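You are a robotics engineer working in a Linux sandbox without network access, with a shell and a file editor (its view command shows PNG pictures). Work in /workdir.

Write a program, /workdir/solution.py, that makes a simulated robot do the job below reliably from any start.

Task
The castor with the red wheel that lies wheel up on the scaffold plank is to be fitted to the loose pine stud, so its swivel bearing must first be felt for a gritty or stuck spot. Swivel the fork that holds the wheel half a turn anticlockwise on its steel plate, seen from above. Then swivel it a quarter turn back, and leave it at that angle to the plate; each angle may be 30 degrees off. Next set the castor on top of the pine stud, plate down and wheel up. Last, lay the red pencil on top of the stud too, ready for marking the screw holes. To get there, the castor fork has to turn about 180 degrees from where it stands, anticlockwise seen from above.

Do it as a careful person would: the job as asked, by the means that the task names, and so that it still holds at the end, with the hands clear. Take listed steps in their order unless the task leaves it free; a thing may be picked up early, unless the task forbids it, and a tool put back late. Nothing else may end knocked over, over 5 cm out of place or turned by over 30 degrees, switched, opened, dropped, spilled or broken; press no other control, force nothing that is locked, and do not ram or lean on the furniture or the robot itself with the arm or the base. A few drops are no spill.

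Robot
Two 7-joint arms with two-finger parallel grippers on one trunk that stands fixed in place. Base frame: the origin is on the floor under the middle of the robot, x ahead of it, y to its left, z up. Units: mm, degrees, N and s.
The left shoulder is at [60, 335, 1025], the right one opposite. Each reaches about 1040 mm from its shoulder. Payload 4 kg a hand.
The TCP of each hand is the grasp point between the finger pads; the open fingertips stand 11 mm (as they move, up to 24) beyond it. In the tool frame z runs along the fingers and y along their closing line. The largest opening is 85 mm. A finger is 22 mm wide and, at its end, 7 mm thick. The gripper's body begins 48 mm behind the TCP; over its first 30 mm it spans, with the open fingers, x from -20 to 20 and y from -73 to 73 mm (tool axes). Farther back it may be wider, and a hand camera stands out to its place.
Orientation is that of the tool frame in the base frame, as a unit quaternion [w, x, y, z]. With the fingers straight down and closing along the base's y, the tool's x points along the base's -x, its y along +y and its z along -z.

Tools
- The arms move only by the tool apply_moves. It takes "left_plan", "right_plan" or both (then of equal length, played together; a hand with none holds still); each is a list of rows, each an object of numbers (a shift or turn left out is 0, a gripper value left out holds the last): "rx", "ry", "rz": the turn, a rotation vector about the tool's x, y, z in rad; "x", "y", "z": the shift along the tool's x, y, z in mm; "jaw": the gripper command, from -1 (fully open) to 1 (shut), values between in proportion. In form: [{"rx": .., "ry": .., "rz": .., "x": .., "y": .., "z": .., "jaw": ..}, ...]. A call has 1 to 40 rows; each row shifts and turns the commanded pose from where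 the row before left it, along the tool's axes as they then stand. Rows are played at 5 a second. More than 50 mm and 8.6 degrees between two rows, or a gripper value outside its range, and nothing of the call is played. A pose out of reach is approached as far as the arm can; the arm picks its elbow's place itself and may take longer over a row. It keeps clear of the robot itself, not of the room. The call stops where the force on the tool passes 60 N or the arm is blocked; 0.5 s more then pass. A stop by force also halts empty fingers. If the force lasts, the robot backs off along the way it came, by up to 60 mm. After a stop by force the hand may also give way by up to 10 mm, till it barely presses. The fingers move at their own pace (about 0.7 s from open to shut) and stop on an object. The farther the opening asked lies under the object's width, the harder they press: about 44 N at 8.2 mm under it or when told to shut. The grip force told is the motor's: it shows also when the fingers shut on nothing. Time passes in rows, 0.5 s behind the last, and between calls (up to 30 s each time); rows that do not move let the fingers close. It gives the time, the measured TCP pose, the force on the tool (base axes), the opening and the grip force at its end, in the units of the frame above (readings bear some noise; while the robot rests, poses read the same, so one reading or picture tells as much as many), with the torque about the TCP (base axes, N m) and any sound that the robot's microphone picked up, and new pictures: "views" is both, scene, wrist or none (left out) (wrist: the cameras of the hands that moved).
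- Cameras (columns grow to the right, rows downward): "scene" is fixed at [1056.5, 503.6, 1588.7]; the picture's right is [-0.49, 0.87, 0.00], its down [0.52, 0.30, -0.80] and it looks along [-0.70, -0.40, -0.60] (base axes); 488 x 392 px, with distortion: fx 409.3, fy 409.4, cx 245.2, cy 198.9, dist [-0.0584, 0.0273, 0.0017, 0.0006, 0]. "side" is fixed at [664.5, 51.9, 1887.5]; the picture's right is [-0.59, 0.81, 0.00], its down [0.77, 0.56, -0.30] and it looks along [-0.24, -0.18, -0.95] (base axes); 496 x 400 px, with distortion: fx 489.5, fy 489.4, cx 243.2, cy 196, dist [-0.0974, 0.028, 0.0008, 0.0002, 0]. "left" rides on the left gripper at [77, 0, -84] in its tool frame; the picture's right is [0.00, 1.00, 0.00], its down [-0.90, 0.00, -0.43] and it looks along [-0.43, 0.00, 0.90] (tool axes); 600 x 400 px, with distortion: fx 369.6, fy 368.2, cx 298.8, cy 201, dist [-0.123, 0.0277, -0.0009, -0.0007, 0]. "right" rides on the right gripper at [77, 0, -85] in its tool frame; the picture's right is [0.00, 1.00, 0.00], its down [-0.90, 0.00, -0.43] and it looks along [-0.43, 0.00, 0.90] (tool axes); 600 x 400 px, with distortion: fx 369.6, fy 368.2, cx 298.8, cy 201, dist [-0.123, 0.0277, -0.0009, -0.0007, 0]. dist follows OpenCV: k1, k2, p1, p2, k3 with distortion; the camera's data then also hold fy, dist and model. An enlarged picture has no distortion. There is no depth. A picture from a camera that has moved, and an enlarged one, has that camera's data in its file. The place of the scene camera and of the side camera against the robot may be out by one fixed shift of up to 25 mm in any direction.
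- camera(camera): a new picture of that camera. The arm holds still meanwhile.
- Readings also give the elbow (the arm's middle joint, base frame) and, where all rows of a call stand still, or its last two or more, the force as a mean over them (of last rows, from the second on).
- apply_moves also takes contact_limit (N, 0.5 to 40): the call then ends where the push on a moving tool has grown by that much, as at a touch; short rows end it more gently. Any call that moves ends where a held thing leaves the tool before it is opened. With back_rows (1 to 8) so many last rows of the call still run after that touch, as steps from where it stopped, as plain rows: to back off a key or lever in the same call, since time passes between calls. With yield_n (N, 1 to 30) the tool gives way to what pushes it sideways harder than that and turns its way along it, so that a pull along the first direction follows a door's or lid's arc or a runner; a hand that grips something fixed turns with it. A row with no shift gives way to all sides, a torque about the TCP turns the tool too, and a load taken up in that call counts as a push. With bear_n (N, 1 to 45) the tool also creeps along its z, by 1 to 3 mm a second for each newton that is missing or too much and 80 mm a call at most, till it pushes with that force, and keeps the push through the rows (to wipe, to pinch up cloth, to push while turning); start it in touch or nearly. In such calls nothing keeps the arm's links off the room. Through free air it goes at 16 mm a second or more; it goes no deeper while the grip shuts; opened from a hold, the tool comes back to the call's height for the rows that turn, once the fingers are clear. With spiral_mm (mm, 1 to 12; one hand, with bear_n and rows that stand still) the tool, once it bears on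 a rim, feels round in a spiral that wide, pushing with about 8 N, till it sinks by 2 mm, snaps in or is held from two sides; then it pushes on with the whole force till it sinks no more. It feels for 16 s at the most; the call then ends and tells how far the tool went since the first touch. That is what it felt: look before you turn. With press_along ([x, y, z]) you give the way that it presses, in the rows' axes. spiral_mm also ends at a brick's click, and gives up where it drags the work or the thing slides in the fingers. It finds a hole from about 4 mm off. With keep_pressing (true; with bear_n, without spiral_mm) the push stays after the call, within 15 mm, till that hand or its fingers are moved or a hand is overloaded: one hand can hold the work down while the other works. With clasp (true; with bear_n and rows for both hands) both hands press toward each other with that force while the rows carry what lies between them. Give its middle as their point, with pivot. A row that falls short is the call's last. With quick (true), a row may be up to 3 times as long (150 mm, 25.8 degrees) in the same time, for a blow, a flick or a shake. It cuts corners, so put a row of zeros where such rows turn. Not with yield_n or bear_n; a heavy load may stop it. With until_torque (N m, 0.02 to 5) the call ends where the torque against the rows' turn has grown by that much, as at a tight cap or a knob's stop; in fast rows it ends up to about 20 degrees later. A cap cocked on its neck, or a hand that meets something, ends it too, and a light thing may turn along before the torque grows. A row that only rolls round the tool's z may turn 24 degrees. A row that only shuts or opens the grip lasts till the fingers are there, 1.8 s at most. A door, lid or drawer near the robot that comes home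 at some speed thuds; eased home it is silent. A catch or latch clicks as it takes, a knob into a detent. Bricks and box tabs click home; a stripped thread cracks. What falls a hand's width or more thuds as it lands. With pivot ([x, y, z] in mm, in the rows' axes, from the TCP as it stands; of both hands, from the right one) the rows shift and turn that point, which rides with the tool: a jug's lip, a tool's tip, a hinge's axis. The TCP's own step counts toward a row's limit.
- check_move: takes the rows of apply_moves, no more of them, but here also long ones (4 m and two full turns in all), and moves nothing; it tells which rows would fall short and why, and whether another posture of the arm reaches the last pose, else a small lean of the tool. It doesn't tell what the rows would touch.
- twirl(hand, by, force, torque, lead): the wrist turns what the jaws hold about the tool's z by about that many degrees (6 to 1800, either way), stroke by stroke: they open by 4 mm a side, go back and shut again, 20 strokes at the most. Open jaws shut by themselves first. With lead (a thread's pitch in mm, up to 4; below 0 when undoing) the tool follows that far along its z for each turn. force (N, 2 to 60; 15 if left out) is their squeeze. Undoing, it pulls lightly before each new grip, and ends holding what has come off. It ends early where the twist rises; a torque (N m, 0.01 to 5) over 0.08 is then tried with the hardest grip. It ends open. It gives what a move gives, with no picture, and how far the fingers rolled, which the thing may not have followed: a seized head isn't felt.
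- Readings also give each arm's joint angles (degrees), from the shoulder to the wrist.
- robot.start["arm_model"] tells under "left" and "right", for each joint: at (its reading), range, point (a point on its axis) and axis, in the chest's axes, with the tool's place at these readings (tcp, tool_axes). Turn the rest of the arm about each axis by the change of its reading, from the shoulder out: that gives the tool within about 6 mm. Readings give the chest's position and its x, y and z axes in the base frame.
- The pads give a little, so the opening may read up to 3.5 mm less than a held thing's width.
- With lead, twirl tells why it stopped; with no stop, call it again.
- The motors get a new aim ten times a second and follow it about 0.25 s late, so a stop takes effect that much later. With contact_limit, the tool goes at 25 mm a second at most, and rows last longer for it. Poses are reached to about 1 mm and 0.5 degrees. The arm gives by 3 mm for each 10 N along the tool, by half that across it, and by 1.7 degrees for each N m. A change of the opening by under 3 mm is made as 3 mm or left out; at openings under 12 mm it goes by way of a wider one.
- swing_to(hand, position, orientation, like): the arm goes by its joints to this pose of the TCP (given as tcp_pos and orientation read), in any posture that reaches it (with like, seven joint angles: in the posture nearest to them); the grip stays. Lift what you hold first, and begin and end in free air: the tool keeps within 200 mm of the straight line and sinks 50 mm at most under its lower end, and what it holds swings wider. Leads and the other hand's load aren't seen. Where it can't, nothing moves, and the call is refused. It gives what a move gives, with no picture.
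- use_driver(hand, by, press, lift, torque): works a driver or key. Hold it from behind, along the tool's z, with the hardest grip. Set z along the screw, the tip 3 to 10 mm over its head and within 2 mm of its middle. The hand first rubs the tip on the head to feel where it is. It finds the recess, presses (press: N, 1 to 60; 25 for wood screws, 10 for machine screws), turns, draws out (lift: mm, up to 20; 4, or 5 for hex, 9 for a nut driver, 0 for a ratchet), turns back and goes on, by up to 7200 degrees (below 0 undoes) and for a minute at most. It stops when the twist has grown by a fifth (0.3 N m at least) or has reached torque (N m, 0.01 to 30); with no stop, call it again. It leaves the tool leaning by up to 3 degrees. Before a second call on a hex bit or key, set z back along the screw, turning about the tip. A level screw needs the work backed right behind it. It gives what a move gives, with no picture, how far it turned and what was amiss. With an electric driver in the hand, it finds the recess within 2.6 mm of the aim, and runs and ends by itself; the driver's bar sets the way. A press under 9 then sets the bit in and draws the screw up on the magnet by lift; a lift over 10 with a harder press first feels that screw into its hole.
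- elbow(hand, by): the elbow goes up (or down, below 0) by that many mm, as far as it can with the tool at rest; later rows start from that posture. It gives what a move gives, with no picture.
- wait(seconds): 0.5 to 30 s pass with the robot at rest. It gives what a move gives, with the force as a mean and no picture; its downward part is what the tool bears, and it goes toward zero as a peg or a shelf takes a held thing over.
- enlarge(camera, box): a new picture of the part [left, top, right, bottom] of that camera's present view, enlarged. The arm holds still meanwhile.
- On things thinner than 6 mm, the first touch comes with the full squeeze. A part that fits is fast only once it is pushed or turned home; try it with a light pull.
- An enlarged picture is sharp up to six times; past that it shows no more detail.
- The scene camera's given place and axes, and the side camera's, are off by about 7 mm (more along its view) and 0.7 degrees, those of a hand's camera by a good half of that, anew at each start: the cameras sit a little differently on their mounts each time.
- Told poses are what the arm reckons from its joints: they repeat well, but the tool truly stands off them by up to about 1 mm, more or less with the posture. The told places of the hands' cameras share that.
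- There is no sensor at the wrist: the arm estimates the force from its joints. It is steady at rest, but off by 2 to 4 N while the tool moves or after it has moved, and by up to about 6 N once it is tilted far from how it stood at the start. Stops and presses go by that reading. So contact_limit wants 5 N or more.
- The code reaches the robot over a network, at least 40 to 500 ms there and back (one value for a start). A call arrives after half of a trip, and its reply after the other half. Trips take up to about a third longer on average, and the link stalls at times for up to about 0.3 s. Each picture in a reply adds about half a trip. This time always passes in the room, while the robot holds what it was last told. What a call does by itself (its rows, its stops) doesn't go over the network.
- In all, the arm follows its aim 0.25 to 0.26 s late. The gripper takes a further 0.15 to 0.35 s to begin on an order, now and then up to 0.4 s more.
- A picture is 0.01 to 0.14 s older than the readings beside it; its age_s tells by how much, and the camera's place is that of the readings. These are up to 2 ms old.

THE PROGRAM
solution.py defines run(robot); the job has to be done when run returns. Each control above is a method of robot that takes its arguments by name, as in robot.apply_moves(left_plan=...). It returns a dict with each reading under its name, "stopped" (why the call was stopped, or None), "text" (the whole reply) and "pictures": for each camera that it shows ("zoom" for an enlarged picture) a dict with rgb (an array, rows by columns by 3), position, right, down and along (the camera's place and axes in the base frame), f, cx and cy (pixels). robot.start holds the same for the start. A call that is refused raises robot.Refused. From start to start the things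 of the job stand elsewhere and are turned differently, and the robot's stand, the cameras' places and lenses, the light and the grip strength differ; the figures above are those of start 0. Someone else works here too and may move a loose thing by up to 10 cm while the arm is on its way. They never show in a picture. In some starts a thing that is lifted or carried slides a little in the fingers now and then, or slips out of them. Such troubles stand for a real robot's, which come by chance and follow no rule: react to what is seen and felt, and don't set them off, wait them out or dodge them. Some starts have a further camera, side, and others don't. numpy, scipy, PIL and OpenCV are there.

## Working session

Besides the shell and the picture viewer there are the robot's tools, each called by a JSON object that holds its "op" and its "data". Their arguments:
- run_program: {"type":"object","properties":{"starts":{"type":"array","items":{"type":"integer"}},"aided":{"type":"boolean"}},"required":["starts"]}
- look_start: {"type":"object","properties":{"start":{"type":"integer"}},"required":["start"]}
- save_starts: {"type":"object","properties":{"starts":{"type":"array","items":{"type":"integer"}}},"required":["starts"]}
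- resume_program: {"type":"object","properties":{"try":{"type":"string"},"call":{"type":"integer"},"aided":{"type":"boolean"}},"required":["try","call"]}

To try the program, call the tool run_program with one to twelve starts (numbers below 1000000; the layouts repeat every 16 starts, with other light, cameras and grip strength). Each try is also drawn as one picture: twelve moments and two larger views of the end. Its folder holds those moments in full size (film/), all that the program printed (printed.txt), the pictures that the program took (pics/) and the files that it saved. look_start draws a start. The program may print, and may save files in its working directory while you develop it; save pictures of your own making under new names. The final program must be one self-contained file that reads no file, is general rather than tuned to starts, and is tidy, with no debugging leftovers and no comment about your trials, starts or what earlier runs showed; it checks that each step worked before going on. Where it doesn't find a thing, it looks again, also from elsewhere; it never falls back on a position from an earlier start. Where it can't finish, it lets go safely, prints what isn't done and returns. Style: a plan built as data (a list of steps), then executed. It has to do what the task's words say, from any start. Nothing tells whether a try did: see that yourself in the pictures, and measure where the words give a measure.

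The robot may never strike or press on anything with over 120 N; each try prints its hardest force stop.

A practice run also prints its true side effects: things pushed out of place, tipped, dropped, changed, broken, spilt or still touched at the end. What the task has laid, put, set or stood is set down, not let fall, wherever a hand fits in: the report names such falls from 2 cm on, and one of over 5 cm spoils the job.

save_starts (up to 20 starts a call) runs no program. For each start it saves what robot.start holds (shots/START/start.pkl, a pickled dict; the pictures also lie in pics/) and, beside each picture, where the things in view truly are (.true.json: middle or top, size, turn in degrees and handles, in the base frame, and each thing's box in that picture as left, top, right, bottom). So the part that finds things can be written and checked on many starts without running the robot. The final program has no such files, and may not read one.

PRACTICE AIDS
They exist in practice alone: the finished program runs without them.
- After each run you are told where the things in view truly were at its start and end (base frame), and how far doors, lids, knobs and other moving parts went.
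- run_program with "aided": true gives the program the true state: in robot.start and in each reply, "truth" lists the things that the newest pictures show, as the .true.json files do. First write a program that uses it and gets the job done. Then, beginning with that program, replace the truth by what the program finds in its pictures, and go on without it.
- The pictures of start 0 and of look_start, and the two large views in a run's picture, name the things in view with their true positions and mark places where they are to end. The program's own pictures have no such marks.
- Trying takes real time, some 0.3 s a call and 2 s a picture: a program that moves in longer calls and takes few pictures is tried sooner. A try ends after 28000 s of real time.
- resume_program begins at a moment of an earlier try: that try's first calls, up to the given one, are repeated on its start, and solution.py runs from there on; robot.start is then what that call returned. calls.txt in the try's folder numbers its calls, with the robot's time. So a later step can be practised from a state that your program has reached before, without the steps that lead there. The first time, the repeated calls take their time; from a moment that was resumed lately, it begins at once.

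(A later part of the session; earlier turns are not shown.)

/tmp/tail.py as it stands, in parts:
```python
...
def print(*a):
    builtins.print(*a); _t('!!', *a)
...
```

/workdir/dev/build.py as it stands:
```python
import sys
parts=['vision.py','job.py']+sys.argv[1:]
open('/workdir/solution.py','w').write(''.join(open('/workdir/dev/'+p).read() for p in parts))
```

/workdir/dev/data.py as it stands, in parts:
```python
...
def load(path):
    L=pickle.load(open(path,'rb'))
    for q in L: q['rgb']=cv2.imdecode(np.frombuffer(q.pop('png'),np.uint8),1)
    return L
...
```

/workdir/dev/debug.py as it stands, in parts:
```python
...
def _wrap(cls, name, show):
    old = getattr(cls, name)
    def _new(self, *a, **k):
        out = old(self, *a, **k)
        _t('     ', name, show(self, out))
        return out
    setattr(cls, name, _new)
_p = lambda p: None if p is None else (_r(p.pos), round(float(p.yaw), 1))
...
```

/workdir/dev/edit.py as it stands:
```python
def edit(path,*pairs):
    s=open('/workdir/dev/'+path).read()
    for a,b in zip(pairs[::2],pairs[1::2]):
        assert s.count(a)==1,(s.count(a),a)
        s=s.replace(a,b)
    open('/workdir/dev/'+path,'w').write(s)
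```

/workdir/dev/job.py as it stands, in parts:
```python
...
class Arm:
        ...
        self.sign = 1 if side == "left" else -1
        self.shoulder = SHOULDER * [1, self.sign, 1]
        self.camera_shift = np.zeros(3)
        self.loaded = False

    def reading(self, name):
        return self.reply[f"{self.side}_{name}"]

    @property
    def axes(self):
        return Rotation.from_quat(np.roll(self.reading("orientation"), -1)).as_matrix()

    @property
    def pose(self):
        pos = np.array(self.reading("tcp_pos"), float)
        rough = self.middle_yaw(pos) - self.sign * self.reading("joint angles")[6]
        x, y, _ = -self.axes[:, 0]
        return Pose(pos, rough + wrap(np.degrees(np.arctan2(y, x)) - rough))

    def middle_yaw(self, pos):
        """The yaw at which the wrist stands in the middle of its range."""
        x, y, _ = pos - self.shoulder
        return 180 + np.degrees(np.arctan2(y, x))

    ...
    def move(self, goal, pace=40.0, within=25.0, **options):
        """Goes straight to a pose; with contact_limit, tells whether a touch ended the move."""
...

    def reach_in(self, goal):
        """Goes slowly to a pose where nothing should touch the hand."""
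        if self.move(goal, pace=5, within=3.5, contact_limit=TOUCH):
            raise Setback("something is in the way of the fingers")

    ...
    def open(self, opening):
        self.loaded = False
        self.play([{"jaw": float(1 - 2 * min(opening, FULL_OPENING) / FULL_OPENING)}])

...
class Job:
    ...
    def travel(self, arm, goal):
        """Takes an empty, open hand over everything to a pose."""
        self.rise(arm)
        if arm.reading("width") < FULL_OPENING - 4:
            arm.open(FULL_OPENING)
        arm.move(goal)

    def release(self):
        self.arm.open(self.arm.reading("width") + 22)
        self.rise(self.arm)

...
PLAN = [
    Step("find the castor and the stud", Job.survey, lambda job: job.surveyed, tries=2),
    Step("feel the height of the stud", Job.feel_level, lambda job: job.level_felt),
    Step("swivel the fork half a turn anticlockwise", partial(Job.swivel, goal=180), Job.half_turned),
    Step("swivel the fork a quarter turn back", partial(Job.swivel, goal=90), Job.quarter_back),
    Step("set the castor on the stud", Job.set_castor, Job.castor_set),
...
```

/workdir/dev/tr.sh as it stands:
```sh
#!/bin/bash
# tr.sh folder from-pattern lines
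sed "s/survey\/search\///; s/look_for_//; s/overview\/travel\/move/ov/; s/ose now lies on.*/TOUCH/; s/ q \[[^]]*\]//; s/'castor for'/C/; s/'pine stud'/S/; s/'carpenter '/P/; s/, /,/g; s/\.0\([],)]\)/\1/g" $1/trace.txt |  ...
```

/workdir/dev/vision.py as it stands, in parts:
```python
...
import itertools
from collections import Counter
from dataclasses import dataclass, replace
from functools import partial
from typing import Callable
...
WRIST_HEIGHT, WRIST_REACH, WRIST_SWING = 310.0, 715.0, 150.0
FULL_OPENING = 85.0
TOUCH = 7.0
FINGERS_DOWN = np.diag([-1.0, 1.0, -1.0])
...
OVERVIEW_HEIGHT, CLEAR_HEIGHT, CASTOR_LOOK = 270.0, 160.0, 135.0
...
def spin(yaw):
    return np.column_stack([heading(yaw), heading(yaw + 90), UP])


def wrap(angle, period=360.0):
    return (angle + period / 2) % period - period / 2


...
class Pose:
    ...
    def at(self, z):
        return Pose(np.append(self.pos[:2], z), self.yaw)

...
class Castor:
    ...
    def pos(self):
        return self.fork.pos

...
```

{"op": "run_program", "data": {"starts": [200,201,202,203,204,205,206,207,208,209,210,211]}}

```text
start 200: the program ran to its end; ended at 129 s after 69 calls; force stops 0; side effects: none; picture: runs/015_start200/film.png
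truly, at the start (base frame, mm): castor fork middle [514.0, 130.0, 886.0], turned to -0.0 degrees (shut 0.0, open 360.0); swivel castor middle [520.0, 130.0, 864.0], turned 180.0 degrees; pine stud middle [530.0, -30.0, 879.0], turned -178.0 degrees; carpenter pencil middle [503.0, -180.0, 864.0], turned -171.0 degrees; castor wheel middle [502.0, 130.0, 912.0], turned to -0.0 degrees (shut 0.0, open 360.0); impact driver middle [517.0, -576.0, 891.0], turned -80.0 degrees
truly, at the end (base frame, mm): castor fork middle [590.0, -35.0, 925.0], turned to 92.2 degrees (shut 0.0, open 360.0); swivel castor middle [590.0, -29.0, 903.0], turned -178.0 degrees; pine stud middle [530.0, -30.0, 879.0], turned -178.0 degrees; carpenter pencil middle [432.0, -35.0, 901.0], turned -179.0 degrees; castor wheel middle [591.0, -47.0, 951.0], turned to 0.1 degrees (shut 0.0, open 360.0); casing piece middle [550.0, 730.0, 868.0], turned -177.0 degrees
truly, parts that move: castor fork turns from 0 (shut) to 360 (open) degrees: -0 at the start, -0 to 179.1 on the way, 92.2 at the end; castor wheel turns from 0 (shut) to 360 (open) degrees: -0 at the start, -0 to 0.1 on the way, 0.1 at the end; impact driver direction switch slides from 0 (shut) to 7 (open) mm: -0 at the start, -0 to -0 on the way, -0 at the end; impact driver trigger slides from 0 (shut) to 8 (open) mm: -0 at the start, -0 to -0 on the way, -0 at the end
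Done.

start 201: the program ran to its end; ended at 112 s after 70 calls; force stops 0; side effects: none; picture: runs/015_start201/film.png
truly, at the start (base frame, mm): castor fork middle [514.0, 80.0, 886.0], turned to -0.0 degrees (shut 0.0, open 360.0); swivel castor middle [520.0, 80.0, 864.0], turned -180.0 degrees; pine stud middle [530.0, -80.0, 879.0], turned -178.0 degrees; carpenter pencil middle [498.0, -220.0, 864.0], turned -180.0 degrees; castor wheel middle [502.0, 80.0, 912.0], turned to -0.0 degrees (shut 0.0, open 360.0)
truly, at the end (base frame, mm): castor fork middle [592.0, -80.0, 925.0], turned to 91.6 degrees (shut 0.0, open 360.0); swivel castor middle [591.0, -74.0, 903.0], turned -178.0 degrees; pine stud middle [530.0, -80.0, 879.0], turned -178.0 degrees; carpenter pencil middle [435.0, -82.0, 901.0], turned -178.0 degrees; castor wheel middle [593.0, -92.0, 951.0], turned to -2.7 degrees (shut 0.0, open 360.0); casing piece middle [550.0, 680.0, 868.0], turned -177.0 degrees
truly, parts that move: castor fork turns from 0 (shut) to 360 (open) degrees: -0 at the start, -0.8 to 178.3 on the way, 91.6 at the end; castor wheel turns from 0 (shut) to 360 (open) degrees: -0 at the start, -2.7 to 1.2 on the way, -2.7 at the end; impact driver trigger slides from 0 (shut) to 8 (open) mm: -0 at the start, -0 to -0 on the way, -0 at the end; impact driver chuck turns from 0 (shut) to 360 (open) degrees: 0.8 at the start, 0.8 to 0.8 on the way, 0.8 at the end
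Done.

start 202: the program ran to its end; ended at 19 s after 15 calls; force stops 0; side effects: none; picture: runs/015_start202/film.png
truly, at the start (base frame, mm): castor fork middle [514.0, 130.0, 886.0], turned to -0.0 degrees (shut 0.0, open 360.0); swivel castor middle [520.0, 130.0, 864.0], turned -180.0 degrees; pine stud middle [530.0, -30.0, 879.0], turned -178.0 degrees; carpenter pencil middle [628.0, -160.0, 864.0], turned 175.0 degrees; castor wheel middle [502.0, 130.0, 912.0], turned to -0.0 degrees (shut 0.0, open 360.0); impact driver middle [517.0, -575.0, 891.0], turned -80.0 degrees
truly, at the end (base frame, mm): castor fork middle [514.0, 130.0, 886.0], turned to -0.0 degrees (shut 0.0, open 360.0); swivel castor middle [520.0, 130.0, 864.0], turned -180.0 degrees; pine stud middle [530.0, -30.0, 879.0], turned -178.0 degrees; carpenter pencil middle [628.0, -160.0, 864.0], turned 175.0 degrees; castor wheel middle [502.0, 130.0, 912.0], turned to -0.0 degrees (shut 0.0, open 360.0); impact driver middle [517.0, -575.0, 891.0], turned -80.0 degrees; impact driver direction switch middle [495.0, -579.0, 887.0], slid to -0.0 (shut 0.0, open 7.0); impact driver trigger middle [517.0, -596.0, 891.0], slid to -0.0 (shut 0.0, open 8.0); impact driver chuck middle [478.0, -658.0, 889.0], turned to 0.8 degrees (shut 0.0, open 360.0); battery pack middle [626.0, -545.0, 896.0], turned -80.0 degrees
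truly, parts that move: castor fork turns from 0 (shut) to 360 (open) degrees: -0 at the start, -0 to -0 on the way, -0 at the end; castor wheel turns from 0 (shut) to 360 (open) degrees: -0 at the start, -0 to -0 on the way, -0 at the end; impact driver direction switch slides from 0 (shut) to 7 (open) mm: -0 at the start, -0 to -0 on the way, -0 at the end; impact driver trigger slides from 0 (shut) to 8 (open) mm: -0 at the start, -0 to -0 on the way, -0 at the end; impact driver chuck turns from 0 (shut) to 360 (open) degrees: 0.8 at the start, 0.8 to 0.8 on the way, 0.8 at the end
Trying to find the castor and the stud: the left hand can't get there
Trying to find the castor and the stud: the left hand can't get there
Not done: find the castor and the stud; feel the height of the stud; swivel the fork half a turn anticlockwise; swivel the fork a quarter turn back; set the castor on the stud; lay the pencil on the stud

start 203: the program ran to its end; ended at 131 s after 69 calls; force stops 0; side effects: none; picture: runs/015_start203/film.png
truly, at the start (base frame, mm): castor fork middle [514.0, 80.0, 886.0], turned to -0.0 degrees (shut 0.0, open 360.0); swivel castor middle [520.0, 80.0, 864.0], turned 180.0 degrees; pine stud middle [530.0, -80.0, 879.0], turned -178.0 degrees; carpenter pencil middle [580.0, -199.0, 864.0], turned 3.0 degrees; castor wheel middle [502.0, 80.0, 912.0], turned to -0.0 degrees (shut 0.0, open 360.0); battery pack middle [626.0, -596.0, 896.0], turned -80.0 degrees; impact driver middle [517.0, -626.0, 891.0], turned -80.0 degrees
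truly, at the end (base frame, mm): castor fork middle [461.0, -86.0, 925.0], turned to 91.5 degrees (shut 0.0, open 360.0); swivel castor middle [461.0, -80.0, 903.0], turned -178.0 degrees; pine stud middle [530.0, -80.0, 879.0], turned -178.0 degrees; carpenter pencil middle [623.0, -77.0, 901.0], turned 2.0 degrees; castor wheel middle [462.0, -98.0, 951.0], turned to -1.2 degrees (shut 0.0, open 360.0)
truly, parts that move: castor fork turns from 0 (shut) to 360 (open) degrees: -0 at the start, -0 to 181.1 on the way, 91.5 at the end; castor wheel turns from 0 (shut) to 360 (open) degrees: -0 at the start, -1.2 to 0.9 on the way, -1.2 at the end
Done.

start 204: the program ran to its end; ended at 115 s after 70 calls; force stops 0; side effects: none; picture: runs/015_start204/film.png
truly, at the start (base frame, mm): castor fork middle [514.0, 80.0, 886.0], turned to -0.0 degrees (shut 0.0, open 360.0); swivel castor middle [520.0, 80.0, 864.0], turned 180.0 degrees; pine stud middle [530.0, -80.0, 879.0], turned -178.0 degrees; carpenter pencil middle [497.0, -220.0, 864.0], turned 180.0 degrees; castor wheel middle [502.0, 80.0, 912.0], turned to -0.0 degrees (shut 0.0, open 360.0); impact driver middle [517.0, -626.0, 891.0], turned -80.0 degrees; battery pack middle [626.0, -596.0, 896.0], turned -80.0 degrees; impact driver trigger middle [517.0, -646.0, 891.0], slid to -0.0 (shut 0.0, open 8.0)
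truly, at the end (base frame, mm): castor fork middle [586.0, -79.0, 925.0], turned to 92.2 degrees (shut 0.0, open 360.0); swivel castor middle [586.0, -73.0, 903.0], turned -177.0 degrees; pine stud middle [530.0, -80.0, 879.0], turned -178.0 degrees; carpenter pencil middle [429.0, -84.0, 901.0], turned -178.0 degrees; castor wheel middle [587.0, -91.0, 951.0], turned to 0.1 degrees (shut 0.0, open 360.0); casing piece middle [550.0, 680.0, 868.0], turned -177.0 degrees
truly, parts that move: castor fork turns from 0 (shut) to 360 (open) degrees: -0 at the start, -0.1 to 180.5 on the way, 92.2 at the end; castor wheel turns from 0 (shut) to 360 (open) degrees: -0 at the start, -0 to 0.2 on the way, 0.1 at the end; impact driver trigger slides from 0 (shut) to 8 (open) mm: -0 at the start, -0 to -0 on the way, -0 at the end; impact driver chuck turns from 0 (shut) to 360 (open) degrees: 0.8 at the start, 0.8 to 0.8 on the way, 0.8 at the end
Done.

start 205: the program ran to its end; ended at 149 s after 88 calls; force stops 0; side effects: none; picture: runs/015_start205/film.png
truly, at the start (base frame, mm): castor fork middle [514.0, 80.0, 886.0], turned to -0.0 degrees (shut 0.0, open 360.0); swivel castor middle [520.0, 80.0, 864.0], turned 180.0 degrees; pine stud middle [530.0, -80.0, 879.0], turned -178.0 degrees; carpenter pencil middle [518.0, -199.0, 864.0], turned 174.0 degrees; castor wheel middle [502.0, 80.0, 912.0], turned to -0.0 degrees (shut 0.0, open 360.0); impact driver middle [517.0, -626.0, 891.0], turned -80.0 degrees; battery pack middle [626.0, -596.0, 896.0], turned -80.0 degrees
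truly, at the end (base frame, mm): castor fork middle [591.0, -81.0, 925.0], turned to 91.2 degrees (shut 0.0, open 360.0); swivel castor middle [591.0, -75.0, 903.0], turned -179.0 degrees; pine stud middle [530.0, -80.0, 879.0], turned -178.0 degrees; carpenter pencil middle [432.0, -89.0, 901.0], turned -177.0 degrees; castor wheel middle [591.0, -93.0, 951.0], turned to -2.7 degrees (shut 0.0, open 360.0); casing piece middle [550.0, 680.0, 868.0], turned -177.0 degrees
truly, parts that move: castor fork turns from 0 (shut) to 360 (open) degrees: -0 at the start, -0 to 181.2 on the way, 91.2 at the end; castor wheel turns from 0 (shut) to 360 (open) degrees: -0 at the start, -2.7 to 18.8 on the way, -2.7 at the end
Trying to set the castor on the stud: stopped in row 6 (right hand): the held thing left the tool; the commanded pose is now the measured one
Done.

start 206: the program ran to its end; ended at 118 s after 70 calls; force stops 0; side effects: none; picture: runs/015_start206/film.png
truly, at the start (base frame, mm): castor fork middle [514.0, 80.0, 886.0], turned to -0.0 degrees (shut 0.0, open 360.0); swivel castor middle [520.0, 80.0, 864.0], turned 180.0 degrees; pine stud middle [530.0, -80.0, 879.0], turned -178.0 degrees; carpenter pencil middle [582.0, -223.0, 864.0], turned 168.0 degrees; castor wheel middle [502.0, 80.0, 912.0], turned to -0.0 degrees (shut 0.0, open 360.0); impact driver middle [517.0, -626.0, 891.0], turned -80.0 degrees; battery pack middle [626.0, -596.0, 896.0], turned -80.0 degrees
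truly, at the end (base frame, mm): castor fork middle [469.0, -84.0, 925.0], turned to 91.2 degrees (shut 0.0, open 360.0); swivel castor middle [469.0, -77.0, 903.0], turned 179.0 degrees; pine stud middle [530.0, -80.0, 879.0], turned -178.0 degrees; carpenter pencil middle [607.0, -76.0, 901.0], turned -177.0 degrees; castor wheel middle [469.0, -95.0, 951.0], turned to 0.1 degrees (shut 0.0, open 360.0); casing piece middle [550.0, 680.0, 868.0], turned -177.0 degrees
truly, parts that move: castor fork turns from 0 (shut) to 360 (open) degrees: -0 at the start, -0.4 to 179.8 on the way, 91.2 at the end; castor wheel turns from 0 (shut) to 360 (open) degrees: -0 at the start, -0 to 0.1 on the way, 0.1 at the end
Done.

start 207: the program ran to its end; ended at 143 s after 87 calls; force stops 0; side effects: none; picture: runs/015_start207/film.png
truly, at the start (base frame, mm): castor fork middle [514.0, 80.0, 886.0], turned to -0.0 degrees (shut 0.0, open 360.0); swivel castor middle [520.0, 80.0, 864.0], turned 180.0 degrees; pine stud middle [530.0, -80.0, 879.0], turned -178.0 degrees; carpenter pencil middle [448.0, -207.0, 864.0], turned -148.0 degrees; castor wheel middle [502.0, 80.0, 912.0], turned to -0.0 degrees (shut 0.0, open 360.0)
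truly, at the end (base frame, mm): castor fork middle [589.0, -82.0, 925.0], turned to 91.6 degrees (shut 0.0, open 360.0); swivel castor middle [588.0, -76.0, 903.0], turned -178.0 degrees; pine stud middle [530.0, -80.0, 879.0], turned -178.0 degrees; carpenter pencil middle [427.0, -84.0, 901.0], turned -178.0 degrees; castor wheel middle [590.0, -94.0, 951.0], turned to 0.2 degrees (shut 0.0, open 360.0)
truly, parts that move: castor fork turns from 0 (shut) to 360 (open) degrees: -0 at the start, -0.4 to 179.9 on the way, 91.6 at the end; castor wheel turns from 0 (shut) to 360 (open) degrees: -0 at the start, -0 to 0.3 on the way, 0.2 at the end; impact driver trigger slides from 0 (shut) to 8 (open) mm: -0 at the start, -0 to -0 on the way, -0 at the end; impact driver chuck turns from 0 (shut) to 360 (open) degrees: 0.8 at the start, 0.8 to 0.8 on the way, 0.8 at the end
Trying to lay the pencil on the stud: the pencil isn't where it was
Done.

start 208: the program ran to its end; ended at 121 s after 69 calls; force stops 0; side effects: none; picture: runs/015_start208/film.png
truly, at the start (base frame, mm): castor fork middle [514.0, -20.0, 886.0], turned to -0.0 degrees (shut 0.0, open 360.0); swivel castor middle [520.0, -20.0, 864.0], turned -180.0 degrees; pine stud middle [530.0, -180.0, 879.0], turned -178.0 degrees; carpenter pencil middle [498.0, -320.0, 864.0], turned -180.0 degrees; castor wheel middle [502.0, -20.0, 912.0], turned to -0.0 degrees (shut 0.0, open 360.0); impact driver middle [517.0, -725.0, 891.0], turned -80.0 degrees; battery pack middle [626.0, -695.0, 896.0], turned -80.0 degrees
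truly, at the end (base frame, mm): castor fork middle [586.0, -181.0, 925.0], turned to 90.4 degrees (shut 0.0, open 360.0); swivel castor middle [585.0, -175.0, 903.0], turned -177.0 degrees; pine stud middle [530.0, -180.0, 879.0], turned -178.0 degrees; carpenter pencil middle [426.0, -181.0, 901.0], turned -177.0 degrees; castor wheel middle [586.0, -192.0, 951.0], turned to -0.1 degrees (shut 0.0, open 360.0)
truly, parts that move: castor fork turns from 0 (shut) to 360 (open) degrees: -0 at the start, -1.2 to 179.1 on the way, 90.4 at the end; castor wheel turns from 0 (shut) to 360 (open) degrees: -0 at the start, -0.1 to -0 on the way, -0.1 at the end; impact driver direction switch slides from 0 (shut) to 7 (open) mm: -0 at the start, -0 to -0 on the way, -0 at the end
Done.

start 209: the program ran to its end; ended at 157 s after 86 calls; force stops 0; side effects: none; picture: runs/015_start209/film.png
truly, at the start (base frame, mm): castor fork middle [514.0, 130.0, 886.0], turned to -0.0 degrees (shut 0.0, open 360.0); swivel castor middle [520.0, 130.0, 864.0], turned -180.0 degrees; pine stud middle [530.0, -30.0, 879.0], turned -178.0 degrees; carpenter pencil middle [645.0, -181.0, 864.0], turned 29.0 degrees; castor wheel middle [502.0, 130.0, 912.0], turned to -0.0 degrees (shut 0.0, open 360.0)
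truly, at the end (base frame, mm): castor fork middle [468.0, -38.0, 925.0], turned to 92.0 degrees (shut 0.0, open 360.0); swivel castor middle [468.0, -32.0, 903.0], turned 180.0 degrees; pine stud middle [530.0, -30.0, 879.0], turned -178.0 degrees; carpenter pencil middle [630.0, -25.0, 901.0], turned 2.0 degrees; castor wheel middle [468.0, -50.0, 951.0], turned to -0.0 degrees (shut 0.0, open 360.0); casing piece middle [550.0, 730.0, 868.0], turned -177.0 degrees
truly, parts that move: castor fork turns from 0 (shut) to 360 (open) degrees: -0 at the start, -0 to 179.7 on the way, 92 at the end; castor wheel turns from 0 (shut) to 360 (open) degrees: -0 at the start, -0 to -0 on the way, -0 at the end
Trying to lay the pencil on the stud: the pencil isn't where it was
Done.

start 210: the program ran to its end; ended at 147 s after 85 calls; force stops 0; side effects: none; picture: runs/015_start210/film.png
truly, at the start (base frame, mm): castor fork middle [514.0, 130.0, 886.0], turned to -0.0 degrees (shut 0.0, open 360.0); swivel castor middle [520.0, 130.0, 864.0], turned 180.0 degrees; pine stud middle [530.0, -30.0, 879.0], turned -178.0 degrees; carpenter pencil middle [604.0, -168.0, 864.0], turned -177.0 degrees; castor wheel middle [502.0, 130.0, 912.0], turned to -0.0 degrees (shut 0.0, open 360.0)
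truly, at the end (base frame, mm): castor fork middle [464.0, -38.0, 925.0], turned to 91.8 degrees (shut 0.0, open 360.0); swivel castor middle [464.0, -32.0, 903.0], turned 179.0 degrees; pine stud middle [530.0, -30.0, 879.0], turned -178.0 degrees; carpenter pencil middle [608.0, -27.0, 901.0], turned -179.0 degrees; castor wheel middle [464.0, -50.0, 951.0], turned to -1.5 degrees (shut 0.0, open 360.0); casing piece middle [550.0, 730.0, 868.0], turned -177.0 degrees
truly, parts that move: castor fork turns from 0 (shut) to 360 (open) degrees: -0 at the start, -0.1 to 178.4 on the way, 91.8 at the end; castor wheel turns from 0 (shut) to 360 (open) degrees: -0 at the start, -1.5 to 0.6 on the way, -1.5 at the end; impact driver trigger slides from 0 (shut) to 8 (open) mm: -0 at the start, -0 to -0 on the way, -0 at the end; impact driver chuck turns from 0 (shut) to 360 (open) degrees: 0.8 at the start, 0.8 to 0.8 on the way, 0.8 at the end
Trying to lay the pencil on the stud: the pencil isn't where it was
Done.

start 211: the program ran to its end; ended at 168 s after 88 calls; force stops 0; side effects: none; picture: runs/015_start211/film.png
truly, at the start (base frame, mm): castor fork middle [514.0, 80.0, 886.0], turned to -0.0 degrees (shut 0.0, open 360.0); swivel castor middle [520.0, 80.0, 864.0], turned 180.0 degrees; pine stud middle [530.0, -80.0, 879.0], turned -178.0 degrees; carpenter pencil middle [626.0, -219.0, 864.0], turned 170.0 degrees; castor wheel middle [502.0, 80.0, 912.0], turned to -0.0 degrees (shut 0.0, open 360.0); impact driver middle [517.0, -626.0, 891.0], turned -80.0 degrees; battery pack middle [626.0, -596.0, 896.0], turned -80.0 degrees
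truly, at the end (base frame, mm): castor fork middle [469.0, -85.0, 925.0], turned to 95.7 degrees (shut 0.0, open 360.0); swivel castor middle [469.0, -79.0, 903.0], turned 180.0 degrees; pine stud middle [530.0, -80.0, 879.0], turned -178.0 degrees; carpenter pencil middle [610.0, -81.0, 901.0], turned -179.0 degrees; castor wheel middle [470.0, -97.0, 951.0], turned to 2.3 degrees (shut 0.0, open 360.0); casing piece middle [550.0, 680.0, 868.0], turned -177.0 degrees
truly, parts that move: castor fork turns from 0 (shut) to 360 (open) degrees: -0 at the start, -0 to 179.6 on the way, 95.7 at the end; castor wheel turns from 0 (shut) to 360 (open) degrees: -0 at the start, -0.1 to 2.5 on the way, 2.3 at the end
Trying to set the castor on the stud: stopped in row 6 (right hand): the held thing left the tool; the commanded pose is now the measured one
Done.
```

```bash
cd /workdir; cut -c1-230 runs/015_start202/trace.txt | head -20; for s in 205 211; do dev/tr.sh runs/015_start$s set_castor 10 170; done
```

```text
      first_glimpse [520.9, 129.8, 857.2]
5.1 r survey/search/home_in/look_for_castor/overview/employ/travel/move 8 P [349.5, -430.1, 1127.8] 311.8 F [-1.9, 0.7, -1.8] w 85.1 0.2 q [-61, 0, -41, 92, 0, 89, 152]  
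7.1 l survey/search/home_in/look_for_castor/overview/travel/move 6 P [371.7, 113.6, 1127.5] 5.8 F [-0.5, 0.2, -0.4] w 85.1 0.1 q [156, -23, 95, 84, 24, 94, 116]  
   pic 0 survey/search/home_in/look_for_castor/overview 
      note_castor (([522.9, 131.1, 853.0], 181.1), 1.0, 'ev', 47, 'turned', 0.0)
8.7 l survey/search/home_in/look_for_stud/overview/travel/move 2 P [374.0, 115.4, 1122.9] 6.4 F [-0.2, 0.9, 0.2] w 85.1 0.0 q [156, -24, 96, 84, 24, 94, 115]  
   pic 1 survey/search/home_in/look_for_stud/overview 
      see_stud 1.59 ([530.8, -28.8, 891.0], 2.2)
11.0 l survey/search/home_in/look_for_stud/overview/travel/move 5 P [377.3, 38.0, 1122.4] 2.9 F [0.7, 0.5, -1.1] w 85.1 0.1 q [176, -37, 91, 75, 37, 102, 102]  
11.8 l survey/search/home_in/look_for_stud/overview/travel/move 3 P [377.9, 37.4, 1123.4] 2.9 F [-0.3, 0.3, -1.3] w 85.1 0.1 q [175, -36, 91, 75, 38, 101, 102]  
!! Trying to find the castor and the stud: the left hand can't get there
12.7 l let_go/release/open 1 P [378.0, 37.5, 1123.3] 2.9 F [-0.2, 0.3, -1.4] w 85.1 0.1 q [175, -36, 91, 75, 38, 101, 102]  
13.9 l survey/search/home_in/look_for_castor/overview/travel/move 3 P [373.6, 114.2, 1123.3] 6.2 F [1.0, -0.3, 0.1] w 85.1 0.0 q [158, -34, 82, 84, 34, 100, 103]  
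   pic 2 survey/search/home_in/look_for_castor/overview 
      note_castor (([522.3, 131.5, 853.9], 181.3), 1.0, 'ev', 50, 'turned', 0.0)
15.5 l survey/search/home_in/look_for_stud/overview/travel/move 2 P [373.4, 115.6, 1123.1] 6.7 F [0.2, 0.5, -1.2] w 85.1 0.1 q [157, -34, 82, 84, 34, 99, 103]  
   pic 3 survey/search/home_in/look_for_stud/overview 
      see_stud 1.68 ([529.7, -29.9, 891.9], 1.5)
17.5 l survey/search/home_in/look_for_stud/overview/travel/move 5 P [376.7, 38.6, 1124.1] 3.1 F [0.4, 0.3, -1.0] w 85.1 0.1 q [176, -38, 89, 75, 39, 103, 100]  
18.3 l survey/search/home_in/look_for_stud/overview/travel/move 3 P [377.0, 37.7, 1124.1] 3.2 F [0.3, -0.1, -0.6] w 85.1 0.0 q [176, -36, 92, 75, 37, 101, 102]  
58.9 r set_castor/move 6 P [519.3,79.9,961.5] 271.3 F [-1.7,1.7,-3.1] w 26.0 33.8 ng left the tool; the commanded pose is now the measured one 
!! Trying to set the castor on the stud: stopped in row 6 (right hand): the held thing left the tool; the commanded pose is now the measured one
61.0 r let_go/feel_down/move 28 P [520,80,948.6] 271.3 F [0.3,1.5,-2.5] w 26.0 33.8 TOUCH
63.8 r let_go/release/rise/move 4 P [519,79.7,1019.9] 271.3 F [-0.4,2.9,0.2] w 48.5 0.1  
68.3 r home_in/castor/ov 13 P [369.6,79.9,1130.9] 360.0 F [-1.3,1.8,0] w 85.1 0.1  
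   pic 12 home_in/castor/overview 
      note_castor (([522.6,80,859.2],-89.2),1,'ev',40,'turned',89.4)
71.3 r home_in/stud/ov 5 P [382.4,-76.2,1130.4] 358.5 F [0.1,4,0.1] w 85.1 0.1  
   pic 13 home_in/stud/overview 
      see_stud 1.88 ([529.6,-83.1,898.2],2.2)
66.8 r set_castor/move 6 P [521.3,80.5,960] 271.4 F [2.2,-1.8,-1.2] w 26.1 24.3 ng left the tool; the commanded pose is now the measured one 
!! Trying to set the castor on the stud: stopped in row 6 (right hand): the held thing left the tool; the commanded pose is now the measured one
68.3 r let_go/feel_down/move 27 P [521.2,81.2,959.6] 271.5 F [-0.4,-1.2,-1.3] w 26.1 24.7 TOUCH
71.2 r let_go/release/rise/move 4 P [521.3,81,1020.2] 271.5 F [0.4,-1.8,-1.4] w 48.4 0.1  
76.2 r home_in/castor/ov 13 P [371.3,81.3,1130.6] 360.1 F [0.8,-2.2,-1.7] w 85.0 0.1  
   pic 12 home_in/castor/overview 
      note_castor (([524,78.9,860.3],-89.6),177,'ev',38,'turned',93)
79.7 r home_in/stud/ov 5 P [381.9,-75.5,1129.5] 358.2 F [0.5,-1.8,-1.6] w 85.0 0.0  
   pic 13 home_in/stud/overview 
      see_stud 2.01 ([529.3,-82.2,898.3],1.5)
```

```bash
cd /workdir; python3 - <<'E'
import pickle,glob,numpy as np
fs=sorted(glob.glob('shots/*/start.pkl'),key=lambda f:int(f.split('/')[1]))
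print(len(fs))
for f in fs[:60]:
    s=pickle.load(open(f,'rb'))
    print(f.split('/')[1],*[ (np.round(s[a+'_tcp_pos']).astype(int).tolist(),np.round(s[a+'_joint angles']).astype(int).tolist()) for a in('left','right')],'side' in s['pictures'])
m=s['arm_model']
for a in('left','right'):
    print(a,[j['range'] for j in (m[a]['joints'] if 'joints' in m[a] else m[a])])
print(m['left'])
E
```

```text
16
0 ([481, 551, 1058], [-4, 25, 39, 76, -16, 84, -138]) ([446, -310, 1081], [-47, 27, -77, 87, 26, 87, 150]) True
1 ([426, 171, 1064], [1, 15, -30, 88, 7, 79, 149]) ([416, -198, 1095], [-27, 20, -67, 86, 18, 86, 141]) True
2 ([418, 191, 1131], [-9, 13, -40, 79, 8, 91, 151]) ([426, -175, 1070], [-13, 18, -49, 87, 14, 81, 143]) True
3 ([440, 137, 1053], [3, 20, -34, 85, 11, 79, 142]) ([419, -190, 1114], [-23, 18, -61, 82, 16, 89, 142]) True
4 ([420, 186, 1101], [1, 12, -26, 84, 5, 85, 153]) ([464, -283, 1064], [-41, 33, -80, 86, 32, 88, 141]) True
5 ([444, 119, 1114], [12, 19, -24, 73, 8, 90, 144]) ([390, -246, 1155], [-46, 28, -97, 81, 28, 101, 133]) True
6 ([427, 171, 1086], [-14, 19, -52, 84, 15, 84, 142]) ([410, -209, 1096], [-22, 13, -51, 88, 10, 84, 150]) True
7 ([429, 166, 1134], [2, 15, -31, 75, 7, 92, 149]) ([413, -203, 1122], [-28, 18, -65, 82, 16, 90, 144]) True
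8 ([412, 204, 1130], [-33, 25, -83, 81, 25, 95, 134]) ([489, -238, 1058], [-27, 32, -67, 81, 29, 86, 142]) True
9 ([449, 100, 1090], [15, 21, -24, 74, 8, 86, 142]) ([502, -207, 1047], [-16, 29, -52, 79, 23, 83, 145]) True
10 ([416, 197, 1089], [-4, 12, -31, 88, 6, 83, 153]) ([425, -177, 1101], [-16, 18, -53, 82, 14, 87, 143]) True
11 ([426, 174, 1105], [-6, 15, -38, 82, 9, 86, 148]) ([424, -178, 1100], [-16, 18, -53, 83, 14, 87, 143]) True
12 ([442, 126, 1059], [2, 21, -38, 83, 13, 81, 140]) ([414, -199, 1108], [-28, 19, -68, 84, 18, 89, 141]) True
13 ([425, 176, 1145], [0, 13, -30, 75, 7, 93, 151]) ([418, -192, 1121], [-19, 16, -54, 81, 13, 90, 146]) True
14 ([364, 96, 1138], [37, 9, 0, 79, 0, 91, 143]) ([408, -212, 1140], [-30, 16, -66, 80, 15, 93, 146]) True
15 ([426, 174, 1115], [1, 14, -29, 80, 7, 88, 150]) ([416, -197, 1139], [-16, 14, -49, 78, 10, 92, 149]) TrueTraceback (most recent call last):
  File "<stdin>", line 9, in <module>
TypeError: string indices must be integers, not 'str'
```

```bash
cd /workdir; python3 - <<'E'
import pickle,glob,numpy as np,re
s=pickle.load(open('shots/0/start.pkl','rb'))
m=s['arm_model']
print(m['left'])
print([ (k,v['range']) for k,v in m['right'].items() if isinstance(v,dict) and 'range' in v])
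print(m['right'].keys())
# joint extremes over the logged runs
Q={'l':[], 'r':[]}; first={}
for f in sorted(glob.glob('runs/01[1-5]*/trace.txt')):
    seen=set()
    for l in open(f):
        g=re.match(r'\S+ ([lr]) .* q (\[[^\]]*\])',l)
        if g:
            q=eval(g.group(2))
            if '202' not in f: Q[g.group(1)].append(q)
            if abs(q[0])>90 and g.group(1) not in seen: print(f,l[:8],q); seen.add(g.group(1))
for k,v in Q.items(): print(k,len(v),np.min(v,0),np.max(v,0),np.median(v,0))
E
```

```text
{'at': [-3.56, 25.36, 39.27, 76.28, -15.82, 83.81, -138.24], 'range': [[-175.0, 175.0], [-126.0, 126.0], [-175.0, 175.0], [2.0, 145.0], [-175.0, 175.0], [-117.0, 117.0], [-175.0, 175.0]], 'point': [[60.0, 330.0, -128.4], [59.7, 335.4, 0.0], [149.2, 347.3, 190.1], [243.1, 348.2, 378.5], [401.6, 481.5, 354.3], [480.3, 551.5, 342.8], [480.4, 551.4, 175.4]], 'axis': [[0.0, 0.0, -1.0], [-0.062, 0.9981, 0.0], [0.4275, 0.0266, 0.9036], [-0.6189, 0.7372, 0.2711], [0.7416, 0.6622, -0.1079], [-0.666, 0.7459, 0.0001], [-0.0001, 0.0, -1.0]], 'slides': [False, False, False, False, False, False, False], 'tcp': [480.4, 551.4, 33.3], 'tool_axes': [[-1.0, -0.0001, 0.0001], [-0.0001, 1.0, 0.0], [-0.0001, 0.0, -1.0]]}
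[]
dict_keys(['at', 'range', 'point', 'axis', 'slides', 'tcp', 'tool_axes'])
runs/011_start102/trace.txt 3.1 r su [-97, 16, -97, 90, 16, 91, 132]
runs/011_start103/trace.txt 3.0 r su [-95, 17, -96, 94, 17, 88, 130]
runs/011_start107/trace.txt 3.3 r su [-96, 17, -98, 92, 17, 90, 130]
runs/011_start108/trace.txt 3.9 r su [-99, 8, -89, 92, 8, 88, 142]
runs/011_start109/trace.txt 3.3 r su [-98, 12, -93, 92, 12, 89, 137]
runs/011_start111/trace.txt 3.0 r su [-93, 21, -101, 90, 21, 94, 125]
runs/012_start123/trace.txt 4.0 r su [-95, 18, -98, 93, 18, 90, 129]
runs/012_start125/trace.txt 3.3 r su [-98, 13, -94, 92, 13, 89, 135]
runs/012_start127/trace.txt 134.5 r  [-92, 22, -101, 90, 21, 94, 124]
runs/013_start123/trace.txt 4.3 r su [-95, 18, -98, 93, 18, 90, 128]
runs/014_start133/trace.txt 3.9 r su [-98, 13, -94, 90, 13, 91, 136]
runs/015_start202/trace.txt 7.1 l su [156, -23, 95, 84, 24, 94, 116]
runs/015_start204/trace.txt 3.2 r su [-96, 16, -96, 93, 16, 89, 131]
runs/015_start205/trace.txt 3.3 r su [-94, 19, -98, 91, 19, 92, 128]
runs/015_start206/trace.txt 3.4 r su [-95, 17, -98, 90, 17, 93, 130]
runs/015_start211/trace.txt 4.1 r su [-99, 9, -90, 92, 9, 88, 141]
l 619 [ -52   -3  -70   28  -28   59 -121] [ 63  54  39  98  42 105 152] [ 17.  33. -28.  77.  11.  89. 125.]
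r 2243 [ -99   -4 -114   27  -29   48 -131] [ 56  60  43 115  48 110 153] [ 10.  39. -32.  68.  17.  82.  38.]
```

{"op": "save_starts", "data": {"starts": [202,218,234,250,266,282,298,314,330,346,301,302,303,304,305,306,307,308,309,310]}}

```text
shots/202: start.pkl, pics/000_scene.true.json, pics/000_right.true.json, pics/000_left.true.json, pics/000_side.true.json
shots/218: start.pkl, pics/000_scene.true.json, pics/000_right.true.json, pics/000_left.true.json, pics/000_side.true.json
shots/234: start.pkl, pics/000_scene.true.json, pics/000_right.true.json, pics/000_left.true.json, pics/000_side.true.json
shots/250: start.pkl, pics/000_scene.true.json, pics/000_right.true.json, pics/000_left.true.json, pics/000_side.true.json
shots/266: start.pkl, pics/000_scene.true.json, pics/000_right.true.json, pics/000_left.true.json, pics/000_side.true.json
shots/282: start.pkl, pics/000_scene.true.json, pics/000_right.true.json, pics/000_left.true.json, pics/000_side.true.json
shots/298: start.pkl, pics/000_scene.true.json, pics/000_right.true.json, pics/000_left.true.json, pics/000_side.true.json
shots/314: start.pkl, pics/000_scene.true.json, pics/000_right.true.json, pics/000_left.true.json, pics/000_side.true.json
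shots/330: start.pkl, pics/000_scene.true.json, pics/000_right.true.json, pics/000_left.true.json, pics/000_side.true.json
shots/346: start.pkl, pics/000_scene.true.json, pics/000_right.true.json, pics/000_left.true.json, pics/000_side.true.json
shots/301: start.pkl, pics/000_scene.true.json, pics/000_right.true.json, pics/000_left.true.json, pics/000_side.true.json
shots/302: start.pkl, pics/000_scene.true.json, pics/000_right.true.json, pics/000_left.true.json, pics/000_side.true.json
shots/303: start.pkl, pics/000_scene.true.json, pics/000_right.true.json, pics/000_left.true.json, pics/000_side.true.json
shots/304: start.pkl, pics/000_scene.true.json, pics/000_right.true.json, pics/000_left.true.json, pics/000_side.true.json
shots/305: start.pkl, pics/000_scene.true.json, pics/000_right.true.json, pics/000_left.true.json, pics/000_side.true.json
shots/306: start.pkl, pics/000_scene.true.json, pics/000_right.true.json, pics/000_left.true.json, pics/000_side.true.json
shots/307: start.pkl, pics/000_scene.true.json, pics/000_right.true.json, pics/000_left.true.json, pics/000_side.true.json
shots/308: start.pkl, pics/000_scene.true.json, pics/000_right.true.json, pics/000_left.true.json, pics/000_side.true.json
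shots/309: start.pkl, pics/000_scene.true.json, pics/000_right.true.json, pics/000_left.true.json, pics/000_side.true.json
shots/310: start.pkl, pics/000_scene.true.json, pics/000_right.true.json, pics/000_left.true.json, pics/000_side.true.json
```

```bash
cd /workdir; python3 - <<'E'
import pickle,glob,numpy as np
fs=sorted(glob.glob('shots/*/start.pkl'),key=lambda f:int(f.split('/')[1]))
for f in fs[16:]:
    s=pickle.load(open(f,'rb')); n=int(f.split('/')[1])
    print(n,n%16,*[ (np.round(s[a+'_tcp_pos']).astype(int).tolist(),np.round(s[a+'_joint angles']).astype(int).tolist()) for a in('left','right')],'side' in s['pictures'])
E
```

```text
202 10 ([475, 266, 1062], [138, -36, 94, 87, 36, 90, 137]) ([418, -192, 1115], [-24, 18, -62, 82, 16, 89, 143]) True
218 10 ([414, 201, 1107], [-11, 12, -38, 85, 7, 86, 153]) ([430, -164, 1127], [-1, 15, -34, 76, 8, 91, 148]) True
234 10 ([429, 166, 1092], [-9, 18, -45, 82, 12, 85, 144]) ([416, -195, 1076], [-24, 18, -61, 89, 16, 82, 143]) True
250 10 ([424, 177, 1089], [-2, 14, -32, 85, 7, 83, 150]) ([492, -232, 1054], [-17, 25, -46, 81, 18, 81, 151]) True
266 10 ([514, 175, 1046], [-5, 29, -40, 75, 18, 82, 146]) ([436, -147, 1082], [-2, 19, -40, 82, 12, 84, 143]) True
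282 10 ([478, 258, 1059], [-23, 23, -49, 84, 17, 81, 154]) ([354, -128, 1152], [17, 7, -20, 80, 2, 93, 143]) True
298 10 ([409, 209, 1138], [-16, 11, -43, 80, 8, 91, 153]) ([419, -190, 1081], [-22, 18, -59, 87, 16, 83, 142]) True
301 13 ([446, 112, 1053], [8, 22, -32, 82, 12, 80, 140]) ([482, -249, 1071], [-19, 22, -44, 81, 15, 83, 155]) True
302 14 ([421, 184, 1108], [-9, 14, -41, 82, 9, 87, 149]) ([416, -196, 1091], [-26, 18, -63, 87, 16, 85, 142]) True
303 15 ([367, 83, 1135], [32, 11, -9, 78, 2, 91, 140]) ([415, -196, 1098], [-24, 17, -60, 85, 15, 86, 144]) True
304 0 ([453, 82, 1082], [19, 22, -21, 73, 8, 86, 141]) ([452, -434, 1056], [25, 18, 54, 90, -14, 79, -149]) True
305 1 ([408, 213, 1116], [-1, 8, -22, 85, 3, 87, 158]) ([418, -192, 1130], [-15, 14, -48, 79, 11, 91, 148]) True
306 2 ([426, 173, 1105], [-19, 21, -61, 81, 18, 88, 139]) ([416, -194, 1128], [-18, 15, -52, 80, 12, 91, 147]) True
307 3 ([426, 173, 1094], [-4, 15, -36, 83, 9, 84, 148]) ([411, -206, 1115], [-32, 20, -73, 84, 20, 90, 140]) True
308 4 ([447, 105, 1051], [10, 22, -31, 81, 11, 80, 140]) ([501, -208, 1048], [-17, 30, -54, 79, 24, 83, 144]) True
309 5 ([449, 97, 1112], [16, 21, -22, 70, 8, 90, 143]) ([398, -229, 1120], [-41, 18, -77, 86, 17, 90, 144]) True
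310 6 ([436, 146, 1075], [-3, 19, -41, 83, 13, 82, 142]) ([403, -222, 1131], [-39, 23, -83, 83, 22, 94, 138]) True
314 10 ([357, 117, 1147], [34, 7, -2, 80, 0, 93, 144]) ([436, -146, 1069], [-2, 19, -40, 84, 12, 82, 142]) True
330 10 ([479, 257, 1062], [-24, 23, -50, 83, 18, 82, 154]) ([433, -156, 1097], [-7, 18, -45, 80, 13, 86, 142]) True
346 10 ([430, 163, 1140], [4, 14, -27, 74, 7, 93, 150]) ([415, -198, 1080], [-24, 18, -60, 88, 15, 83, 144]) True
```

```bash
cd /workdir/dev; python3 - <<'E'
from edit import edit
edit('job.py', '''    def middle_yaw(self, pos):
''', '''    @property
    def cramped(self):
        """Whether the shoulder or the wrist is turned over, which leaves its joints little travel."""
        joints = self.reading("joint angles")
        return abs(joints[0]) > 110 or joints[5] < 0

    def middle_yaw(self, pos):
''',
'''    def reach_in(self, goal):
''', '''    def swing(self, goal):
        """Goes to a pose by the joints, into an easy posture; stays where it is if there is no such way."""
        orientation = np.roll(Rotation.from_matrix(spin(goal.yaw) @ FINGERS_DOWN).as_quat(), 1)
        roll = float(self.sign * (self.middle_yaw(goal.pos) - goal.yaw))
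        with suppress(self.robot.Refused):
            self.reply = self.robot.swing_to(hand=self.side, position=goal.pos.tolist(),
                                             orientation=orientation.tolist(), like=[*EASY_POSTURE, roll])

    def reach_in(self, goal):
''',
'''            arm.open(FULL_OPENING)
        arm.move(goal)
''', '''            arm.open(FULL_OPENING)
        if arm.cramped:
            arm.move(arm.pose.at(self.level + OVERVIEW_HEIGHT))
            arm.swing(goal.at(self.level + OVERVIEW_HEIGHT))
        arm.move(goal)
''')
edit('vision.py', 'from collections import Counter\n', 'from collections import Counter\nfrom contextlib import suppress\n',
'FULL_OPENING = 85.0\n', 'EASY_POSTURE = (0.0, 20.0, -30.0, 80.0, 10.0, 85.0)\nFULL_OPENING = 85.0\n')
E
cat >> debug.py <<'E'
_wrap(Arm, 'swing', lambda a, o: (a.side, a.reply['time'], _p(a.pose), a.reading('joint angles'), a.reply['stopped']))
E
cat > flip.py <<'E'

_run = run
def run(robot):
    st = dict(robot.start)
    k = int(round(st['left_tcp_pos'][0] * 10 + st['right_tcp_pos'][1] * 10)) % 2
    if abs(st['left_joint angles'][0]) < 100:
        for side in ('left', 'right'):
            q = list(st[side + '_joint angles'])
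            if k == 0: q[0], q[1], q[2] = 140, -30, 95
            else: q[4], q[5], q[6] = wrap(q[4] + 180), -q[5], wrap(q[6] + 180)
            try:
                r = robot.swing_to(hand=side, position=list(map(float, np.add(st[side + '_tcp_pos'], (0, 0, 30)))), orientation=list(st[side + '_orientation']), like=[float(x) for x in q])
                st.update({n: v for n, v in r.items() if n != 'pictures'})
                print('flipped', k, side, r[side + '_joint angles'])
            except robot.Refused as e:
                print('flip refused', k, side, str(e)[:150])
    robot.start = st
    PLAN[3:6] = []
    _run(robot)
E
python3 build.py debug.py flip.py
```

```text
(no output)
```

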